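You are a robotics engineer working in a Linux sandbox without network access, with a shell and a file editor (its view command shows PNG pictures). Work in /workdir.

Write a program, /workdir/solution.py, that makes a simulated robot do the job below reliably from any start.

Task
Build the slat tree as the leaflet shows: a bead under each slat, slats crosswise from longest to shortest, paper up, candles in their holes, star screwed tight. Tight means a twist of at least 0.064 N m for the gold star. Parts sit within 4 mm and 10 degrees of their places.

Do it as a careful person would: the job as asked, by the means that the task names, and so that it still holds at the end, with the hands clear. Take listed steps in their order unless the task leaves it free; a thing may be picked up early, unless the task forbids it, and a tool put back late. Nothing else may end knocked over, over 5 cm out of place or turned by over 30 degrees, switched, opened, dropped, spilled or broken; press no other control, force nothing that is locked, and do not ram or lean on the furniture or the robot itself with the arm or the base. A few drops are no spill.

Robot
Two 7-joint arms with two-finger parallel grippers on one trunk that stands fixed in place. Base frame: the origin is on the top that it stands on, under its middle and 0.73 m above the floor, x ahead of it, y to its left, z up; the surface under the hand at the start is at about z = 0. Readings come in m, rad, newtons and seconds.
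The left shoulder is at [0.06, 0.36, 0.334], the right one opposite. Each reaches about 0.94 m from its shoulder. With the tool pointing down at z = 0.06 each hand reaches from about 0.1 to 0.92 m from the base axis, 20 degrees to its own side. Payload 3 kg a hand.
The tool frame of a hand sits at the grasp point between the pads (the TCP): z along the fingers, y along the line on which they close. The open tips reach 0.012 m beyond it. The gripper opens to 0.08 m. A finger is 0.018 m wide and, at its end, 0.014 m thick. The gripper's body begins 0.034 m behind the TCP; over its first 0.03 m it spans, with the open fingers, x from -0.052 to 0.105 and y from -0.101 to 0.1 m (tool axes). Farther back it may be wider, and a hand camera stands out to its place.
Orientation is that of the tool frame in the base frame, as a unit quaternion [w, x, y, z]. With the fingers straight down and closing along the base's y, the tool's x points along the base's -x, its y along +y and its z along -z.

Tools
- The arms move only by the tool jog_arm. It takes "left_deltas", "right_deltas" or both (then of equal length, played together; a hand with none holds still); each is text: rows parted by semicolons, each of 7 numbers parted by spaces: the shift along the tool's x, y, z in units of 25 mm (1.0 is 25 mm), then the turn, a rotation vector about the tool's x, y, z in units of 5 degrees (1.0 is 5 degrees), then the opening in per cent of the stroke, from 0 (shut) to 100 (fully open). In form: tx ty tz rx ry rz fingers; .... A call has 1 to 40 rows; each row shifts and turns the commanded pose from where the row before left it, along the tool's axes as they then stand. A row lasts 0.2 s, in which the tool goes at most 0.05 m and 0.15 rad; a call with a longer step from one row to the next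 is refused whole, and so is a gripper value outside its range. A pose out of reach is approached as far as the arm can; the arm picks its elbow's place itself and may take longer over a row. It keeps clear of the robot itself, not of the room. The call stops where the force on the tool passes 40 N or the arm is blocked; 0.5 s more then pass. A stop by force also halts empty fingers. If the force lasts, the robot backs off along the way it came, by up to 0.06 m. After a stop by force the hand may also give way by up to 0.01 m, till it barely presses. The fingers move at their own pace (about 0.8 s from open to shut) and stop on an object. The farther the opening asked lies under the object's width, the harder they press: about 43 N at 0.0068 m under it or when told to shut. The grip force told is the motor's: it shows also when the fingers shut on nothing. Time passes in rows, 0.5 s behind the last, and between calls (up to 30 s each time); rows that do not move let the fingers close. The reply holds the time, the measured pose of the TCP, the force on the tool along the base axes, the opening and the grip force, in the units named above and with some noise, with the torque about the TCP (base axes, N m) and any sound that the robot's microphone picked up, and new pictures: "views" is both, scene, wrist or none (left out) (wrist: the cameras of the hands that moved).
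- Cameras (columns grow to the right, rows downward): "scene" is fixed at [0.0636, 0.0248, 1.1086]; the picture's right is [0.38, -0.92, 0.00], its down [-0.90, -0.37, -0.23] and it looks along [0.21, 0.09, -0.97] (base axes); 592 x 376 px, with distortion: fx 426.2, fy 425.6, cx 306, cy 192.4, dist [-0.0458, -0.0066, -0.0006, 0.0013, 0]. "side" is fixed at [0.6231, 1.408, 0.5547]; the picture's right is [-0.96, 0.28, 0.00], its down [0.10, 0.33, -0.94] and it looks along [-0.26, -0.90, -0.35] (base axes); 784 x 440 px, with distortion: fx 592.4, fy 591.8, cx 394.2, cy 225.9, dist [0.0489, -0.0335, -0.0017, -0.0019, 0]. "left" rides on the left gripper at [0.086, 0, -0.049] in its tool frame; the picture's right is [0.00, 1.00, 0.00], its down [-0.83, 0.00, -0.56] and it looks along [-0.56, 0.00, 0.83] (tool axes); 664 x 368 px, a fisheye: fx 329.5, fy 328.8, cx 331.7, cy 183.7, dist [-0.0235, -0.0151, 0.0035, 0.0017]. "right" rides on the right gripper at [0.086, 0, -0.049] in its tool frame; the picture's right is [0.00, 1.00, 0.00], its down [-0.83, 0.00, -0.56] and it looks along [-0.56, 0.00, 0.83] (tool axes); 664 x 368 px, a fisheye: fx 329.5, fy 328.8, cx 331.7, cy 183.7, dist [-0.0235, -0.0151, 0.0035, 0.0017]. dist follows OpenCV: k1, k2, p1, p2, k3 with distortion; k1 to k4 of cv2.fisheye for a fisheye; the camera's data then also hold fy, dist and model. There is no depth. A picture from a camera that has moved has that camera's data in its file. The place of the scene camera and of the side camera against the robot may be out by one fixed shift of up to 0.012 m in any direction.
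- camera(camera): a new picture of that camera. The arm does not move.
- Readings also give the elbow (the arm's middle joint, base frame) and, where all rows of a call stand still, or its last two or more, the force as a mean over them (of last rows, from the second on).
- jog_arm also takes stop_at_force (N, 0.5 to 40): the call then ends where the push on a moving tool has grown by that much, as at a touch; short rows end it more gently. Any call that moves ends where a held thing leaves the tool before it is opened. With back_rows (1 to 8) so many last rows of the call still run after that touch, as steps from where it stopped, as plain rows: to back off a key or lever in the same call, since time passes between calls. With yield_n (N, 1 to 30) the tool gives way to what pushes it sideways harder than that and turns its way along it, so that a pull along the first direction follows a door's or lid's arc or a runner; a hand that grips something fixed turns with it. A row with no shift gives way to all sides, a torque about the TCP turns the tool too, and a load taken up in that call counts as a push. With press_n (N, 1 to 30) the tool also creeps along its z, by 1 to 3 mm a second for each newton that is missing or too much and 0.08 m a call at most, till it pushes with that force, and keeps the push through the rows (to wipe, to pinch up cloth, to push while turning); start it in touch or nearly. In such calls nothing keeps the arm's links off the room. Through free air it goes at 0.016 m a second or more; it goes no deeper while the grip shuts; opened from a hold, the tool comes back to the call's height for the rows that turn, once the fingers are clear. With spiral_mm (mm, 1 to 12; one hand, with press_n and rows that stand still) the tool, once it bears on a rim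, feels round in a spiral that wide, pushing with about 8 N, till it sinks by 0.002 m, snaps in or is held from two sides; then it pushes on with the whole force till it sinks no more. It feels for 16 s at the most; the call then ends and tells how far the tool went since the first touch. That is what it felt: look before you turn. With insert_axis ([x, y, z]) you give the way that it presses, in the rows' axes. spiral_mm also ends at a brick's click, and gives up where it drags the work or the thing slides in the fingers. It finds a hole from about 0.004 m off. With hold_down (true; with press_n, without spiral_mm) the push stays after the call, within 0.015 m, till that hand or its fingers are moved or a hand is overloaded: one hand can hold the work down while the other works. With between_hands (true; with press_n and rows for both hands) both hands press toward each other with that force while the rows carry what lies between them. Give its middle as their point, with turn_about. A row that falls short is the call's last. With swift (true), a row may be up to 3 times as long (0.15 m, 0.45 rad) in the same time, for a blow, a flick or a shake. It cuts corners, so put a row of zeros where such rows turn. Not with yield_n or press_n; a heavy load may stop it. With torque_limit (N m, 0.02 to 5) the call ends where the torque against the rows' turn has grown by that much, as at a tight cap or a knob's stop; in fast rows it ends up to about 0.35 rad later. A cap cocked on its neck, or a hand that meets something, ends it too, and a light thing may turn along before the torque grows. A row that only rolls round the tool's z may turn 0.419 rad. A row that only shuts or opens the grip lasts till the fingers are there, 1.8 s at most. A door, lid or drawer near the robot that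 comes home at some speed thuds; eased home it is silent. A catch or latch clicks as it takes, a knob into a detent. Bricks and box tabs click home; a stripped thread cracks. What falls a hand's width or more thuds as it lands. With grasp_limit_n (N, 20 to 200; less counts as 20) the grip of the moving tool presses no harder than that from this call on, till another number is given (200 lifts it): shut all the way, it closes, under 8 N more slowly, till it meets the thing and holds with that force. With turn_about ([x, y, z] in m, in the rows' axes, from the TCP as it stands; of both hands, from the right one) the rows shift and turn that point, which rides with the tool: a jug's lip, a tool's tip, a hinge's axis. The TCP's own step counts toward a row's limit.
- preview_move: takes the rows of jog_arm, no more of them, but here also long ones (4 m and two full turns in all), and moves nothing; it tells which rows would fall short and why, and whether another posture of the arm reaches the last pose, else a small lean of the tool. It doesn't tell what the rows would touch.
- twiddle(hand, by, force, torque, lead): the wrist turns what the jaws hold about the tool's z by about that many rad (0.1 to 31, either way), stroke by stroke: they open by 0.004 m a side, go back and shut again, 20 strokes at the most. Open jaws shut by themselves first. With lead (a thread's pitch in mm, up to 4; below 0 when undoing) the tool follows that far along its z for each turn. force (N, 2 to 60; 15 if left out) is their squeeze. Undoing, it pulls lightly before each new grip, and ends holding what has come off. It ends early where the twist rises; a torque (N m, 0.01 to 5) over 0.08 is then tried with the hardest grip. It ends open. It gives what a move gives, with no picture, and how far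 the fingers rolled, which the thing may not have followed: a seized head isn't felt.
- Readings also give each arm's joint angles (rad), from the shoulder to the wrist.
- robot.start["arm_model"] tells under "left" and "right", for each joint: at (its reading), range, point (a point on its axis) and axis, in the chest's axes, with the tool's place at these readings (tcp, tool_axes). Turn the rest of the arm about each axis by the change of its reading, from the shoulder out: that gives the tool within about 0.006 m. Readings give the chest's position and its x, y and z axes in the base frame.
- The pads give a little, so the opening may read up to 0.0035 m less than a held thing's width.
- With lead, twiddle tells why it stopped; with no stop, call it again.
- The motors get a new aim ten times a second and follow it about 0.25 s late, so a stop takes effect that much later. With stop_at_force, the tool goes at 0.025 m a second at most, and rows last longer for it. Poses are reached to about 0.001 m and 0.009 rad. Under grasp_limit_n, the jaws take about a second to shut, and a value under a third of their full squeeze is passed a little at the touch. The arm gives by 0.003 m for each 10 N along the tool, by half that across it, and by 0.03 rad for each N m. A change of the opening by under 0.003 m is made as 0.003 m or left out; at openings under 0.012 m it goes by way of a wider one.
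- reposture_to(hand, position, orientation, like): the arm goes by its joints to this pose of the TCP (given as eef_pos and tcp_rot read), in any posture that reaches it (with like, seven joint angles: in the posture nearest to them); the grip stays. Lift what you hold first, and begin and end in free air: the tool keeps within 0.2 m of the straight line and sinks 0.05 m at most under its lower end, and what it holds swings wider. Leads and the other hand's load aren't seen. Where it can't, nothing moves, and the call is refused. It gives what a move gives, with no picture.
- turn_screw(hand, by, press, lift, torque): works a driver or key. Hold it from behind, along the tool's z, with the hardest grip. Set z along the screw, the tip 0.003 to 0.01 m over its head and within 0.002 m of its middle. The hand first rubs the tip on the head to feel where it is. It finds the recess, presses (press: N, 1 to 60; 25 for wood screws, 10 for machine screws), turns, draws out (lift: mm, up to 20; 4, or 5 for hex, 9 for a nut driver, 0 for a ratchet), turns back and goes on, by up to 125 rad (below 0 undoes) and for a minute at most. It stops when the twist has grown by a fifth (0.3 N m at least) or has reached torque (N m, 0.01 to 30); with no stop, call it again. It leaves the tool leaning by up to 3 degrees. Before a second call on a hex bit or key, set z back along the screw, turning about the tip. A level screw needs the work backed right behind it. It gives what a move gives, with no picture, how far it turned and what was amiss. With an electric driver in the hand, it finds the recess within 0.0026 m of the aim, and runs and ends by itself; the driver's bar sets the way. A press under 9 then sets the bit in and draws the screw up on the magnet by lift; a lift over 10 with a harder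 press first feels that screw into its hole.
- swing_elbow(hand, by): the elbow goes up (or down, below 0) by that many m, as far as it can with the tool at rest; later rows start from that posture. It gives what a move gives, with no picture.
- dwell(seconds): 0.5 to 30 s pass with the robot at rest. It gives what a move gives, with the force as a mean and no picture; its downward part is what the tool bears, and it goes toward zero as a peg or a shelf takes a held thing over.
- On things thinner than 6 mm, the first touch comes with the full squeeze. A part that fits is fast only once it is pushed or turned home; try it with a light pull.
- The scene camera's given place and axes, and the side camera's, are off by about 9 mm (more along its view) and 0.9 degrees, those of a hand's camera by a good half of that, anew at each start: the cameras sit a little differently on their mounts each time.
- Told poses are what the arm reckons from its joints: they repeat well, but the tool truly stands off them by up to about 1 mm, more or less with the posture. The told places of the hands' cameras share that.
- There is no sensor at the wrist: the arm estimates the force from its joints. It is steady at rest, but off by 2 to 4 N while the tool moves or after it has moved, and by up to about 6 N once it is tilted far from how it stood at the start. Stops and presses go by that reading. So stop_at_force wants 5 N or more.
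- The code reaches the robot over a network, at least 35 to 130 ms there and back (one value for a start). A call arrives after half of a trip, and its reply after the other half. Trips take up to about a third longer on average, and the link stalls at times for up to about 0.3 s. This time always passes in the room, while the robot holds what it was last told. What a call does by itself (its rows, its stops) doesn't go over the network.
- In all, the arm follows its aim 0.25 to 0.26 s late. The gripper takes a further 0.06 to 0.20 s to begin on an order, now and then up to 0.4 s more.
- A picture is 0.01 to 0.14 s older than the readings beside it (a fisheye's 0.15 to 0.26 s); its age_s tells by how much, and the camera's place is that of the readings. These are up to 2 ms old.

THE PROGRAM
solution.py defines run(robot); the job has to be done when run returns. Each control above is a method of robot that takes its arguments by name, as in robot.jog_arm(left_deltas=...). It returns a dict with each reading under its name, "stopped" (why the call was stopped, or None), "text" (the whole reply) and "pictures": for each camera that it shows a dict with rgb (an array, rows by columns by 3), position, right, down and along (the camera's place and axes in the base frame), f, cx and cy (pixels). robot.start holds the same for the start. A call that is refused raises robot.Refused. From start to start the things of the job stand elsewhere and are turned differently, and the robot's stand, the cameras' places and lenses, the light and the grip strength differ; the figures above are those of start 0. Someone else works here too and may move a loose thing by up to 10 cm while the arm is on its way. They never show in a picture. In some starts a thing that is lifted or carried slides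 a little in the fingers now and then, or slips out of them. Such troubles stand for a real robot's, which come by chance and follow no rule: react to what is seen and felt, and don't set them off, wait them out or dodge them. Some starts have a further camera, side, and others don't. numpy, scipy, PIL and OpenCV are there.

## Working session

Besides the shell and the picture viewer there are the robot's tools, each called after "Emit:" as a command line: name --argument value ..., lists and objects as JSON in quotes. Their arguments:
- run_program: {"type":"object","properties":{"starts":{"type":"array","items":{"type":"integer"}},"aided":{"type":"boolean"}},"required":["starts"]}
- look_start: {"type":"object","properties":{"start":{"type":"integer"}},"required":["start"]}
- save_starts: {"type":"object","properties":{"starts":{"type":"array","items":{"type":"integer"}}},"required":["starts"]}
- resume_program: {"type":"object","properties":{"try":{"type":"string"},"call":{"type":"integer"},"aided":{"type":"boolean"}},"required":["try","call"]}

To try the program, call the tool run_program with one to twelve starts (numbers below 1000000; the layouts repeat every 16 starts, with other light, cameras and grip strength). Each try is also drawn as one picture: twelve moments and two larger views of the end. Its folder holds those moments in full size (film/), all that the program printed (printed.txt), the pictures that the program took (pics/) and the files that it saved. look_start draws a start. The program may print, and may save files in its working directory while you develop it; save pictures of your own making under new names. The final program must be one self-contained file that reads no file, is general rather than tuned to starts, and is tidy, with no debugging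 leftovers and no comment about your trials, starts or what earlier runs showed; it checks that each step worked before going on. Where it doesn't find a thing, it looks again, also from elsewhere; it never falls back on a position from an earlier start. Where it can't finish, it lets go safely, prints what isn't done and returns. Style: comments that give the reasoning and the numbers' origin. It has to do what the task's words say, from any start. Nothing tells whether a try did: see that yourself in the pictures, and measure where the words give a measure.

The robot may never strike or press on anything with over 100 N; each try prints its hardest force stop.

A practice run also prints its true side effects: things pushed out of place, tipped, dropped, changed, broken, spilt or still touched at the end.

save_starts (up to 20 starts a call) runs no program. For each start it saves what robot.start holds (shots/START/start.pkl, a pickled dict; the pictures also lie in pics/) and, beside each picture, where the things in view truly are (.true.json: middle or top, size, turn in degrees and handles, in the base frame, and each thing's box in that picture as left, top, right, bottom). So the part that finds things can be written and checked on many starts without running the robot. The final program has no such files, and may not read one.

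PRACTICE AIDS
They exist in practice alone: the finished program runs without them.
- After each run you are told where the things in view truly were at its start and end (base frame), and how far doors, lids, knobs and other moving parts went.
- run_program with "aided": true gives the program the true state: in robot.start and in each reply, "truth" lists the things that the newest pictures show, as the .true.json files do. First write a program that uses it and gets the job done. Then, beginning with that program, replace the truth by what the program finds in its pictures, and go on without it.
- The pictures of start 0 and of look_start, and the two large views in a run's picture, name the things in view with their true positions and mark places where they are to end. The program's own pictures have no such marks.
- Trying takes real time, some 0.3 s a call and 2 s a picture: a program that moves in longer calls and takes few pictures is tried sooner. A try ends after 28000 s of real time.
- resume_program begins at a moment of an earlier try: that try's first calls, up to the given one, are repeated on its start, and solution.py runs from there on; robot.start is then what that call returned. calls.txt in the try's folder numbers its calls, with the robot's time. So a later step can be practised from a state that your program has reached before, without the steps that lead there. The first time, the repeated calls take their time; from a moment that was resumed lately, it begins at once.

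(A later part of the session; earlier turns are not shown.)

```bash
cd /workdir && wc -l src/*.py && cat src/00_head.py src/10_geometry.py src/20_things.py
```

```text
   14 src/00_head.py
  128 src/10_geometry.py
  167 src/20_things.py
  242 src/30_vision.py
  112 src/40_arm.py
  264 src/50_motion.py
  244 src/60_scene.py
 1171 total
import collections
import contextlib
import copy
import itertools

import cv2
import numpy as np
from numpy.linalg import inv, norm
from scipy import ndimage
from scipy.linalg import block_diag
from scipy.sparse import csgraph
from scipy.spatial.transform import Rotation

UP = np.array([0.0, 0.0, 1.0])


# ---------------------------------------------------------------------------------------------
# Poses (4 x 4, or stacks of them) and solids
# ---------------------------------------------------------------------------------------------

def unit(v):
    v = np.asarray(v, float)
    return v / (np.linalg.norm(v, axis=-1, keepdims=True) + 1e-12)


def pose(position=(0, 0, 0), rotation=np.eye(3)):
    T = np.eye(4)
    T[:3, :3], T[:3, 3] = rotation, position
    return T


def shift(x=0.0, y=0.0, z=0.0):
    return pose((x, y, z))


def turn(axis, degrees):
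    """Rotation about "x", "y" or "z"."""
    return pose(rotation=Rotation.from_euler(axis, degrees, degrees=True).as_matrix())


def twist(v):
    """Pose from a shift and a rotation vector."""
    return pose(v[:3], Rotation.from_rotvec(v[3:6]).as_matrix())


def rotvec(R):
    return Rotation.from_matrix(R[..., :3, :3]).as_rotvec()


def carry(T, points):
    return np.asarray(points) @ T[:3, :3].T + T[:3, 3]


def blend(A, B, share):
    """The pose that lies `share` of the way from A to B."""
    step = Rotation.from_rotvec(share * rotvec(A[:3, :3].T @ B[:3, :3])).as_matrix()
    return pose(A[:3, 3] + share * (B[:3, 3] - A[:3, 3]), A[:3, :3] @ step)


def apart(A, B):
    """Distance (m) and angle (degrees) between two poses."""
    return norm(A[:3, 3] - B[:3, 3]), np.degrees(norm(rotvec(A[:3, :3].T @ B[:3, :3])))


def heading(T):
    """Direction of a pose's x axis about the vertical, in degrees."""
    return np.degrees(np.arctan2(T[1, 0], T[0, 0]))


def angle(a, b):
    return np.degrees(np.arccos(np.clip(unit(a) @ unit(b), -1, 1)))


def wrap(degrees, period=360):
    return (degrees + period / 2) % period - period / 2


def pointing(position, axis):
    """A pose whose z is `axis`, reached from upright by the shortest turn."""
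    across = np.cross(UP, axis)
    across = unit(across) if norm(across) > 1e-9 else np.array([1.0, 0, 0])
    return twist(np.r_[position, across * np.radians(angle(UP, axis))])


def block(x, y, z, T=np.eye(4)):
    """A solid is a list of boxes (pose, half sizes). This one spans the ranges x, y and z of T."""
    low, high = np.array([x, y, z], float).T
    return [(T @ pose((low + high) / 2), (high - low) / 2)]


def drum(radius, z, T=np.eye(4), boxes=4):
    """A cylinder, as the polygon that some crossed boxes make."""
    side = radius * np.tan(np.pi / (2 * boxes))
    return [block((-radius, radius), (-side, side), z, T @ turn("z", 180 * i / boxes))[0] for i in range(boxes)]


def moved(T, solid):
    return [(T @ frame, half) for frame, half in solid]


def stacked(solid):
    return np.array([box[0] for box in solid]), np.array([box[1] for box in solid])


def ball_gaps(centres, radii, solid):
    """Least distance from a solid of each set of balls; centres is (sets, balls, 3)."""
    poses, halves = stacked(solid)
    local = np.einsum("nsmi,mij->nsmj", centres[:, :, None] - poses[:, :3, 3], poses[:, :3, :3], optimize=True)
    return (norm(np.maximum(np.abs(local) - halves, 0), axis=-1) - radii[:, None]).min(axis=(1, 2))


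def solid_gaps(poses, body, solid, far=0.04):
    """Least distance (at most `far`) from a solid of `body` at each pose, by separating axes."""
    gaps = np.full(len(poses), far)
    if not solid or not body:
        return gaps
    (own, own_half), (other, other_half) = stacked(body), stacked(solid)
    own = poses[:, None] @ own
    offset = np.einsum("nbmi,mij->nbmj", own[:, :, None, :3, 3] - other[:, :3, 3], other[:, :3, :3], optimize=True)
    rough = norm(np.maximum(np.abs(offset) - other_half, 0), axis=-1) - norm(own_half, axis=1)[:, None]
    n, b, m = np.nonzero(rough < far)
    if len(n):
        A, B = own[n, b, :3, :3].transpose(0, 2, 1), other[m, :3, :3].transpose(0, 2, 1)
        crossed = np.cross(A[:, :, None], B[:, None]).reshape(-1, 9, 3)
        axes = unit(np.concatenate([A, B, crossed + 1e-9], axis=1))
        spans = [(np.abs(axes @ M.transpose(0, 2, 1)) * half[:, None]).sum(-1)
                 for M, half in ((A, own_half[b]), (B, other_half[m]))]
        between = np.abs((axes * (own[n, b, :3, 3] - other[m, :3, 3])[:, None]).sum(-1))
        np.minimum.at(gaps, n, (between - spans[0] - spans[1]).max(axis=1))
    return gaps


def hidden(eye, points, solid):
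    """Which points lie behind (or in) a solid, seen from `eye`."""
    if not solid or not len(points):
        return np.zeros(len(points), bool)
    poses, halves = stacked(solid)
    start = np.einsum("mi,mij->mj", eye - poses[:, :3, 3], poses[:, :3, :3])[:, :, None]
    way = poses[:, :3, :3].transpose(0, 2, 1) @ (points - eye).T + 1e-12
    a, b = (-halves[:, :, None] - start) / way, (halves[:, :, None] - start) / way
    enters, leaves = np.minimum(a, b).max(1), np.maximum(a, b).min(1)
    return ((enters < leaves) & (enters < 1) & (leaves > 0)).any(axis=0)


# ---------------------------------------------------------------------------------------------
# The things: sizes (measured in the hand cameras' pictures), solids and ways to grip them
# ---------------------------------------------------------------------------------------------

BOARD = 0.009  # height of the work board above the table
SLAT_LENGTHS = (0.23, 0.2, 0.17, 0.14, 0.11, 0.08)
TIP = 0.012  # the finger tips reach this far beyond the TCP


def downward(yaw=0.0, lean=0.0):
    """Fingers down. At yaw 0 the camera is on the robot's side; a lean above 0 raises the camera."""
    return turn("z", yaw) @ turn("y", 180 + lean)


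def pinch(point, yaw, lean, depth, across=0.0):
    """The tool pose that has `point` between the pads, `depth` from the tips, `across` toward the camera."""
    return pose(point) @ downward(yaw, lean) @ shift(-across, 0, depth - TIP)


# What shows of a thing is a list of outlines. "solid": the silhouette of the points' convex hull;
# "face" and "hole": a loop with the colour inside or outside it, which shows where it runs anticlockwise.
Outline = collections.namedtuple("Outline", "kind colour points")
Grasp = collections.namedtuple("Grasp", "cost tool width")  # the tool's pose is in the thing's frame


def rings(*profile, x=0.0, count=24):
    """Circles about z, one for each (radius, height)."""
    around = np.arange(count) * 2 * np.pi / count
    return np.concatenate([np.c_[x + r * np.cos(around), r * np.sin(around), np.full(count, z)] for r, z in profile])


def frames(*profile):
    """Rectangles about z, one for each (half length, half width, height)."""
    return np.array([(a * x, b * y, z) for x, y, z in profile for a, b in ((1, 1), (-1, 1), (-1, -1), (1, -1))])


class Thing:
    name, colour = "", ""
    solid, outlines = [], []  # for keeping clear of it, and for seeing it
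    sure = 0.55  # the share of its outlines that tells it from look-alikes; the thing itself shows about 0.1 more
    rests, yaws = [np.eye(4)], range(0, 180, 5)  # the ways it can lie on a flat top, and the turns to search

    def __init__(self, T=None):
        self.pose = T

    def body(self):
        return moved(self.pose, self.solid)

    @property
    def place(self):
        return self.pose[:3, 3]

    def serves(self, grasp):
        """Whether it can be put in its place from this grasp."""
        return True


class Bead(Thing):
    """A barrel about z, with its origin in the middle."""
    name, colour, sure = "bead", "red", 0.8
    rests, yaws = [shift(z=0.0075), shift(z=0.015) @ turn("x", 90)], range(0, 180, 30)
    solid = drum(0.015, (-0.0075, 0.0075))
    outlines = [Outline("solid", "red", rings(*((0.015 - 0.0026 * abs(h) ** 3.5, 0.0075 * h) for h in np.linspace(-1, 1, 7)))),
                *(Outline("hole", "red", rings((0.0091, 0.0075 * side))[::side]) for side in (1, -1))]

    def grasps(self):
        """On a leaning finger the bead sits toward the low corner."""
        for yaw, lean, depth in itertools.product(range(0, 360, 15), (0, 15, -15, 30, -30, 45, -50), (0.006, 0.0045, 0.003)):
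            across = 0.002 if lean == 0 else -0.004 * lean / 45
            yield Grasp(abs(lean) / 15 + (0.006 - depth) * 400, pinch((0, 0, 0), yaw, lean, depth, across), 0.03)


class Slat(Thing):
    """Its length along x, the paper toward z, the origin in the middle."""
    colour, sure = "green", 0.72
    rests = [shift(z=0.006), shift(z=0.015) @ turn("x", 90)]

    def __init__(self, length, T=None):
        super().__init__(T)
        self.length = length
        self.name = f"{length * 1000:.0f} mm slat"
        self.solid = block((-length / 2, length / 2), (-0.015, 0.015), (-0.006, 0.006))
        self.sockets = [side * (length / 2 - 0.013) for side in (-1, 1)] if length > 0.15 else []
        self.outlines = [Outline("solid", "green", frames((length / 2, 0.015, -0.006), (length / 2, 0.015, 0.006))),
                         Outline("hole", "green", frames((0.0064, 0.0064, 0.006))),
                         *(Outline("hole", "green", rings((0.0058, 0.006), x=x, count=16)) for x in self.sockets)]

    def grasps(self):
        """Best near the middle, with the square hole a little toward the camera, where it shows."""
        for side, lean, ahead, room in itertools.product((1, -1), (0, 15, -15, 30, 40), np.arange(-0.097, 0.1, 0.015),
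                                                         (0.0015, 0.004)):
            if abs(ahead) < self.length / 2 - 0.01:
                sin, cos = np.sin(np.radians(abs(lean))), np.cos(np.radians(lean))
                depth = (0.006 - room - 0.009 * sin) / cos
                cost = abs(lean) / 15 + abs(ahead - 0.008) * (40 if ahead > 0 else 55) + (room - 0.0015) * 300
                yield Grasp(cost, pinch((side * ahead, 0, 0), 90 - 90 * side, lean, depth), 0.03)


class Candle(Thing):
    """Stands along z on its origin."""
    name, colour = "candle", "white"
    rests, yaws = [shift(z=0.0055) @ turn("y", 90), np.eye(4)], range(0, 360, 15)
    solid = drum(0.0055, (0, 0.037), boxes=2) + drum(0.002, (0.037, 0.049), boxes=2)
    outlines = [Outline("solid", "white", rings((0.0039, 0), (0.0055, 0.0016), (0.0055, 0.0371))),
                Outline("solid", "gold", rings((0.0012, 0.0371), (0.0027, 0.042), (0.0003, 0.0493), count=12))]

    def grasps(self):
        """With the camera low the hand leans out of the tree, and sees the candle's foot."""
        for yaw, lean in itertools.product(range(0, 360, 15), (-22, -14, -30)):
            yield Grasp(abs(lean + 22) / 10, pinch((0, 0, 0.031), yaw, lean, 0.007), 0.011)


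class Star(Thing):
    """From the hub's underside along z to the top point; the plate's faces look along y."""
    name, colour, sure = "star", "gold", 0.64
    rests, yaws = [shift(z=0.012) @ turn("x", 97)], range(0, 360, 8)
    solid = drum(0.011, (0, 0.012)) + block((-0.027, 0.027), (-0.0042, 0.0042), (0.011, 0.062))
    ray = np.array([(x, y, z) for x, z in ((0, -0.004), (0.0075, 0.0103), (0, 0.0276), (-0.0075, 0.0103))
                    for y in (-0.0042, 0.0042)])
    outlines = [Outline("solid", "gold", points) for points in
                [rings((0.0109, 0), (0.0109, 0.012)), rings((0.005, 0.012), (0.004, 0.022), count=8),
                 *map(carry, (shift(z=0.0341) @ turn("y", 72 * i) for i in range(5)), [ray] * 5)]]
    outlines.append(Outline("hole", "gold", rings((0.0033, 0), count=12)[::-1]))

    def grasps(self):
        """Lying, it can only be taken by the hub, with the plate sticking out away from the camera."""
        for side, lean, depth in itertools.product((90, -90), (0, -10, 10, -20), (0.009, 0.007, 0.005)):
            lying = shift(0, 0, 0.0005 - 0.0002 * max(lean, 0)) @ turn("z", 90 + side) @ turn("x", -90)
            yield Grasp(abs(lean) / 10 + (0.009 - depth) * 300, lying @ pinch((0, 0, 0), -90, lean, depth), 0.022)
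        for yaw in (0, 180):
            yield Grasp(0, pinch((0, 0, 0.039), yaw, 0, 0.007), 0.01)

    def serves(self, grasp):
        """Only from the top, by the plate's faces, can the wrist screw it on."""
        return angle(grasp[:3, 2], -UP) < 20


class Foot(Thing):
    """The foot with its square rod; the origin is on the board."""
    name, colour, sure, yaws = "foot", "white", 0.7, [0]
    radius, top, shoulder, stud = 0.058, 0.036, 0.201, 0.209
    solid = drum(radius, (0, top)) + block((-0.006, 0.006), (-0.006, 0.006), (top, stud))
    outlines = [Outline("face", "white", rings((radius - 0.0003, top - 0.0007), count=64)),
                Outline("solid", "wood", frames((0.006, 0.006, top), (0.006, 0.006, 0.197), (0.0042, 0.0042, shoulder))),
                Outline("solid", "white", rings((0.003, shoulder), (0.003, stud), count=12))]


class Rack(Thing):
    """The candles' rack, along x; the origin is on the board."""
    name, colour, sure = "rack", "wood", 0.45
    solid = block((-0.126, 0.126), (-0.015, 0.015), (0, 0.012))
    outlines = [Outline("solid", "wood", frames((0.126, 0.015, 0), (0.126, 0.015, 0.012)))]
    sockets = 0.042 * (np.arange(6) - 2.5)


class Leaflet(Thing):
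    """The origin is the middle of its lower edge. Board, walls and bin stand fixed around it."""
    name, colour = "leaflet", "white"
    sheet = shift(z=0.0035) @ turn("y", 29.6)
    solid = (block((-0.001, 0.008), (-0.213, 0.213), (0, 0.302), sheet)
             + block((0.004, 0.06), (-0.213, 0.213), (0, 0.2), sheet))
    outlines = [Outline("face", "white", carry(sheet @ shift(z=0.151) @ turn("y", -90), frames((0.151, 0.2107, 0))))]
    ground = (block((-0.345, 0.205), (-0.44, 0.44), (-0.05, 0)) + block((-0.8, 0.2), (-0.8, 1), (-0.1, -BOARD)))
    room = (block((0.2, 0.4), (-1, 1.2), (-0.1, 1.2)) + block((-1.2, 0.4), (-1, -0.8), (-0.1, 1.2))
            + block((-0.05, 0.2), (0.46, 0.8), (0, 0.15)))
```

```bash
cd /workdir && cat src/30_vision.py
```

```text
# ---------------------------------------------------------------------------------------------
# Pictures, and fitting the things' outlines to the edges in them
# ---------------------------------------------------------------------------------------------

# The materials' R, G and B as multiples of the work board's, measured in the hand cameras' pictures.
COLOURS = {"green": (0.43, 0.84, 0.68), "red": (1.03, 0.4, 0.47), "gold": (1.06, 0.98, 0.52),
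           "wood": (1.2, 1.06, 0.88), "white": (1.59, 1.67, 1.88)}
Camera = collections.namedtuple("Camera", "correction tint")  # from its told pose to the true one; how it shows the board


class View:
    """One picture of a hand camera. `mount` is its told pose; `blockers` is what of the robot may hide things."""

    def __init__(self, picture, camera, blockers):
        axes = np.array([picture["right"], picture["down"], picture["along"]]).T
        self.mount = pose(picture["position"], Rotation.from_matrix(axes).as_matrix())
        self.camera, self.blockers = camera, blockers
        self.focal, self.centre = np.array([picture["f"], picture["fy"]]), np.array([picture["cx"], picture["cy"]])
        self.lens = np.r_[picture["dist"][::-1], 1]
        self.size = np.array(picture["rgb"].shape[1::-1])
        self.image = cv2.GaussianBlur(np.float32(picture["rgb"] / np.median(picture["rgb"][::4, ::4, 1])), (0, 0), 0.6)

    @property
    def pose(self):
        return self.mount @ self.camera.correction

    def read(self, pixels):
        """The colours at these pixels, with the board at about (1, 1, 1)."""
        flat = np.float32(pixels).reshape(-1, pixels.shape[-2], 2)
        colours = cv2.remap(self.image, flat, None, cv2.INTER_LINEAR, borderMode=cv2.BORDER_REPLICATE)
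        return colours.reshape(*pixels.shape[:-1], 3) / self.camera.tint

    def project(self, points):
        T = self.pose
        local = (points - T[:3, 3]) @ T[:3, :3]
        out = norm(local[..., :2], axis=-1, keepdims=True) + 1e-12
        theta = np.minimum(np.arctan2(out, local[..., 2:]), 1.4)
        return self.centre + self.focal * local[..., :2] / out * theta * np.polyval(self.lens, theta ** 2)

    def shows(self, pixels):
        """Inside the picture and inside the fisheye's circle, which ends at about one focal length."""
        inside = ((pixels > 2) & (pixels < self.size - 3)).all(-1)
        return inside & (norm((pixels - self.centre) / self.focal, axis=-1) < 0.97)


def contrast(outline):
    """Weights on R, G and B whose sum falls where the outline's material ends.

    Around a hole and on white that is plain brightness. Else the sum is 0 on the material in any
    shade and below 0 on the board, so that a dark side face makes no edge against the top.
    """
    colour = unit(COLOURS[outline.colour])
    return colour / 1.5 if outline.kind == "hole" or outline.colour == "white" else unit(colour * colour.sum() - 1)


Marks = collections.namedtuple("Marks", "points pixels normals slopes weights total")


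def marks(thing, view, others):
    """Points on the thing's outlines that should show as edges, with their normals (away from the material)."""
    eye = view.pose[:3, 3]
    parts, cones = [], []
    for outline in thing.outlines:
        loop = carry(thing.pose, outline.points)
        if outline.kind == "solid":
            local = (loop - eye) @ pointing(eye, loop.mean(0) - eye)[:3, :3]
            loop = loop[cv2.convexHull(np.float32(local[:, :2] / np.abs(local[:, 2:]))[:, None], returnPoints=False)[:, 0]]
        sides = np.roll(loop, -1, axis=0) - loop
        facing = outline.kind == "solid" or unit(np.cross(sides[0], sides[1])) @ unit(eye - loop.mean(0)) > 0.2
        outward = unit(np.cross(loop - eye, sides))
        outward *= -np.sign(outward @ (loop.mean(0) - eye))[:, None]
        # One mark for every 3 px, but no more than 20 on a side, so that a slat's short ends count too.
        spans = norm(np.cross(unit(loop + sides / 2 - eye), sides), axis=1) * view.focal[0] / norm(loop - eye, axis=1)
        counts = np.cumsum(np.r_[0, np.minimum(spans / 3, 20)])
        index, shares = np.divmod(np.interp(np.arange(0.5, counts[-1] * facing), counts, np.arange(len(counts))), 1)
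        index = index.astype(int)
        hole = outline.kind == "hole"
        parts.append((loop[index] + shares[:, None] * sides[index], sides[index], outward[index] * (-1 if hole else 1),
                      np.tile(contrast(outline), (len(index), 1)), np.full(len(index), "hole" if hole else outline.colour)))
        if not hole:
            cones.append((outward, norm(loop.mean(0) - eye), outline.colour))
    points, sides, outward, weights, kinds = (np.concatenate(column) for column in zip(*parts))

    # An edge doesn't show where something hides it, or where its own colour lies beside it.
    beside = points + outward * norm(points - eye, axis=1, keepdims=True) * 2 / view.focal[0] - eye
    keep = np.ones(len(points), bool)
    for planes, distance, colour in cones:
        covered = ((beside @ planes.T).max(axis=1) < 0) & (kinds != "hole")
        keep &= ~(covered & ((kinds == colour) | (norm(points - eye, axis=1) > distance)))
    total = keep.sum()
    pixels = view.project(points)
    keep &= view.shows(pixels)
    others = [other for other in others if other is not thing]
    alike = [box for other in others if other.colour == thing.colour != "white" for box in other.body()]
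    keep[keep] = ~hidden(eye, eye + 3 * beside[keep], alike)
    nearer = points + 0.003 * unit(eye - points)
    keep[keep] = ~hidden(eye, nearer[keep], view.blockers + [box for other in others for box in other.body()])

    points, pixels = points[keep], pixels[keep]
    slopes = (view.project(points[:, None] + 1e-5 * np.eye(3)) - pixels[:, None]) / 1e-5
    normals = unit(np.einsum("nij,ni->nj", slopes, sides[keep])[:, ::-1] * [1, -1])
    slopes = np.einsum("nij,nj->ni", slopes, normals)
    signs = np.sign((slopes * outward[keep]).sum(axis=1, keepdims=True))
    return Marks(points, pixels, normals * signs, slopes * signs, weights[keep], total)


def edges(found, view, reach):
    """For each mark, how many px along its normal the material ends (nan if not within `reach`)."""
    if not len(found.points):
        return np.zeros(0)
    blur = max(0.8, reach / 5)
    steps = np.arange(-int(2 * reach + 6 * blur + 4), int(2 * reach + 6 * blur + 4) + 1) / 2
    normals = found.normals[:, None]
    lines = found.pixels[:, None] + steps[:, None] * normals
    colours = np.mean([view.read(lines + along * normals[..., ::-1] * [1, -1]) for along in (-1, 0, 1)], axis=0)
    profile = (colours * found.weights[:, None]).sum(axis=-1)
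    # The slope, scaled to the height of a step that the lens has blurred by about 1 px. Noise is about 0.02.
    drop = -ndimage.gaussian_filter1d(profile, 2 * blur, order=1, mode="nearest") * 5 * np.hypot(blur, 1.1)
    inner, outer = (np.roll(profile, side * int(2 * blur + 3), axis=1) for side in (1, -1))
    peaks = (drop > np.roll(drop, 1, axis=1)) & (drop >= np.roll(drop, -1, axis=1)) & (np.abs(steps) <= reach)
    peaks &= (drop > 0.07) & (inner > 0.55 * outer) & view.shows(lines)
    best = np.argmax(peaks * np.sqrt(np.abs(drop)) * np.exp(-0.7 * (steps / reach) ** 2), axis=1)
    a, b, c = (drop[np.arange(len(best)), np.clip(best + i, 0, len(steps) - 1)] for i in (-1, 0, 1))
    return np.where(peaks.any(axis=1), steps[best] + 0.25 * (a - c) / (a - 2 * b + c - 1e-9), np.nan)


def leeway(sideways, height, tilt, yaw, T=np.eye(4)):
    """How far a pose may be off along and about T's x, y and z: standard deviations in mm and degrees."""
    shifts, turns = np.r_[np.broadcast_to(sideways, 2), height] / 1000, np.radians(np.r_[np.broadcast_to(tilt, 2), yaw])
    return block_diag(T[:3, :3] * shifts, T[:3, :3] * turns)


STANDING = leeway(20, 0.1, 0.1, 30)
UPRIGHT = leeway(3, 2, 2, 10)
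LEANING = leeway(20, 6, 25, 30)
Match = collections.namedtuple("Match", "share seen")


def fit(groups, views, others=(), reach=10, mounts=None):
    """Moves each rigid group (things, leeway) onto its edges, by robust Gauss-Newton over a narrowing search.

    With `mounts` (a leeway) the cameras' corrections are fitted too. A group's edges may also lie
    about a third of a pixel in or out in each view, since blur lets the brighter side grow.
    """
    cameras = list({id(view.camera): view.camera for view in views}.values()) if mounts is not None else []
    sigmas = block_diag(*(spread for _, spread in groups), *[mounts] * len(cameras), 0.3 * np.eye(2 * len(views)))
    state, first_bias = np.zeros(len(sigmas)), 6 * (len(groups) + len(cameras))
    for span in (reach, reach, max(reach / 2, 3), max(reach / 4, 3), 2.5, 2):
        rows, misses = [], []
        for (g, (things, _)), (v, view) in itertools.product(enumerate(groups), enumerate(views)):
            for thing in things:
                found = marks(thing, view, others)
                offsets = edges(found, view, span)
                good = np.isfinite(offsets)
                points, slopes, T = found.points[good], found.slopes[good], view.pose
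                row = np.zeros((len(points), len(sigmas)))
                row[:, 6 * g:6 * g + 6] = np.c_[slopes, np.cross(points - things[0].place, slopes)]
                for c, camera in enumerate(cameras, len(groups)):
                    if camera is view.camera:
                        row[:, 6 * c:6 * c + 6] = -np.c_[slopes @ T[:3, :3], np.cross(points - T[:3, 3], slopes) @ T[:3, :3]]
                bias = first_bias + 2 * v + (found.weights[good].sum(axis=1) > 1)
                row[np.arange(len(points)), bias] = 1
                rows.append(row)
                misses.append(offsets[good] - state[bias])
        J, miss, step = np.concatenate(rows) @ sigmas, np.concatenate(misses), np.zeros(len(sigmas))
        for scale in (span, span / 2, span / 3, span / 3):
            weighted = J.T / (1 + ((miss - J @ step) / scale) ** 2) ** 2 / max(1, span / 5) ** 2
            step = np.linalg.solve(weighted @ J + np.eye(len(step)), weighted @ miss - np.linalg.solve(sigmas, state))
        step = sigmas @ step
        state += step
        for g, (things, _) in enumerate(groups):
            pivot = pose(things[0].place)
            for thing in things:
                thing.pose = pivot @ twist(step[6 * g:6 * g + 6]) @ inv(pivot) @ thing.pose
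        for c, camera in enumerate(cameras, len(groups)):
            camera.correction[:] = camera.correction @ twist(step[6 * c:6 * c + 6])


def match(things, views, others=()):
    """The share of the marks that have their edge within 1.2 px + 0.5 mm, and how many whole outlines' worth show."""
    hits = count = seen = 0
    for view, thing in itertools.product(views, things):
        found = marks(thing, view, others)
        hits += (np.abs(edges(found, view, 4)) < 1.2 + 0.0005 * norm(found.slopes, axis=1)).sum()
        count += len(found.points)
        seen += len(found.points) / max(found.total, 1) / len(things)
    return Match(hits / (count + 2), seen)


def sweep(thing, view, shifts):
    """Moves the thing by whichever of the shifts puts the most contrast across its outlines."""
    found = marks(thing, view, ())
    pixels = view.project(found.points + shifts[:, None])
    inside, outside = ((view.read(pixels + side * found.normals) * found.weights).sum(axis=-1) for side in (-5, 5))
    thing.pose = pose(shifts[np.argmax((np.clip(inside - outside, -0.5, 0.5) * view.shows(pixels)).sum(axis=1))]) @ thing.pose


class Plan:
    """A top view of the work area, made of several pictures, in which things are searched by their footprints."""
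    cell = 0.0025

    def __init__(self, views, leaflet, colour, height, known):
        self.corner = np.r_[-0.05, leaflet.place[1] - 0.7]
        x, y = np.meshgrid(*(self.corner[i] + self.cell * np.arange(count) for i, count in enumerate((310, 540))))
        points = np.dstack([x, y, np.full_like(x, height)])

        def hue(rgb):  # brightness counts little, since shade changes it
            logs = np.log(np.asarray(rgb) + 0.1)
            return logs - 0.8 * logs.mean(axis=-1, keepdims=True) - 0.2 * np.log(1.1)

        wanted, total, count = hue(COLOURS[colour]), 0, 0
        for view in views:
            pixels, eye, coarse = view.project(points), view.pose[:3, 3], points[2::5, 2::5]
            behind = hidden(eye, coarse.reshape(-1, 3), view.blockers + known).reshape(coarse.shape[:2])
            weight = view.shows(pixels) * ~behind.repeat(5, 0).repeat(5, 1) / ((points - eye) ** 2).sum(axis=-1)
            hues = hue(view.read(pixels))
            hues /= np.maximum(hues @ wanted / (wanted @ wanted), 1)[..., None]  # a deeper colour is as good
            total += weight * np.maximum(1 - norm(hues - wanted, axis=-1) / norm(wanted), 0)
            count += weight
        self.likeness = np.float32(total / (count + 0.1))

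    def search(self, thing, rest, count):
        """The best few places for the thing, lying as in `rest`: its colour inside the footprint and none around."""
        best, yaws = np.zeros_like(self.likeness), np.zeros_like(self.likeness)
        shapes = [carry(rest, outline.points) for outline in thing.outlines if outline.colour == thing.colour]
        half = int(norm(np.concatenate(shapes)[:, :2], axis=1).max() / self.cell) + 5
        for yaw in thing.yaws:
            inside = np.zeros((2 * half + 1, 2 * half + 1), np.float32)
            for shape in shapes:
                corners = (carry(turn("z", yaw), shape)[:, :2] / self.cell + half) * 16
                cv2.fillConvexPoly(inside, cv2.convexHull(np.int32(corners)), 1, shift=4)
            around = cv2.dilate(inside, np.ones((7, 7))) - inside
            score = cv2.filter2D(self.likeness, -1, inside / inside.sum() - around / around.sum(), borderType=cv2.BORDER_CONSTANT)
            yaws[score > best] = yaw
            best = np.maximum(best, score)
        for _ in range(count):
            row, column = np.unravel_index(np.argmax(best), best.shape)
            if best[row, column] > 0.06:
                yield shift(*self.corner + self.cell * np.array([column, row])) @ turn("z", yaws[row, column]) @ rest
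            cv2.circle(best, (int(column), int(row)), 8, 0, -1)
```

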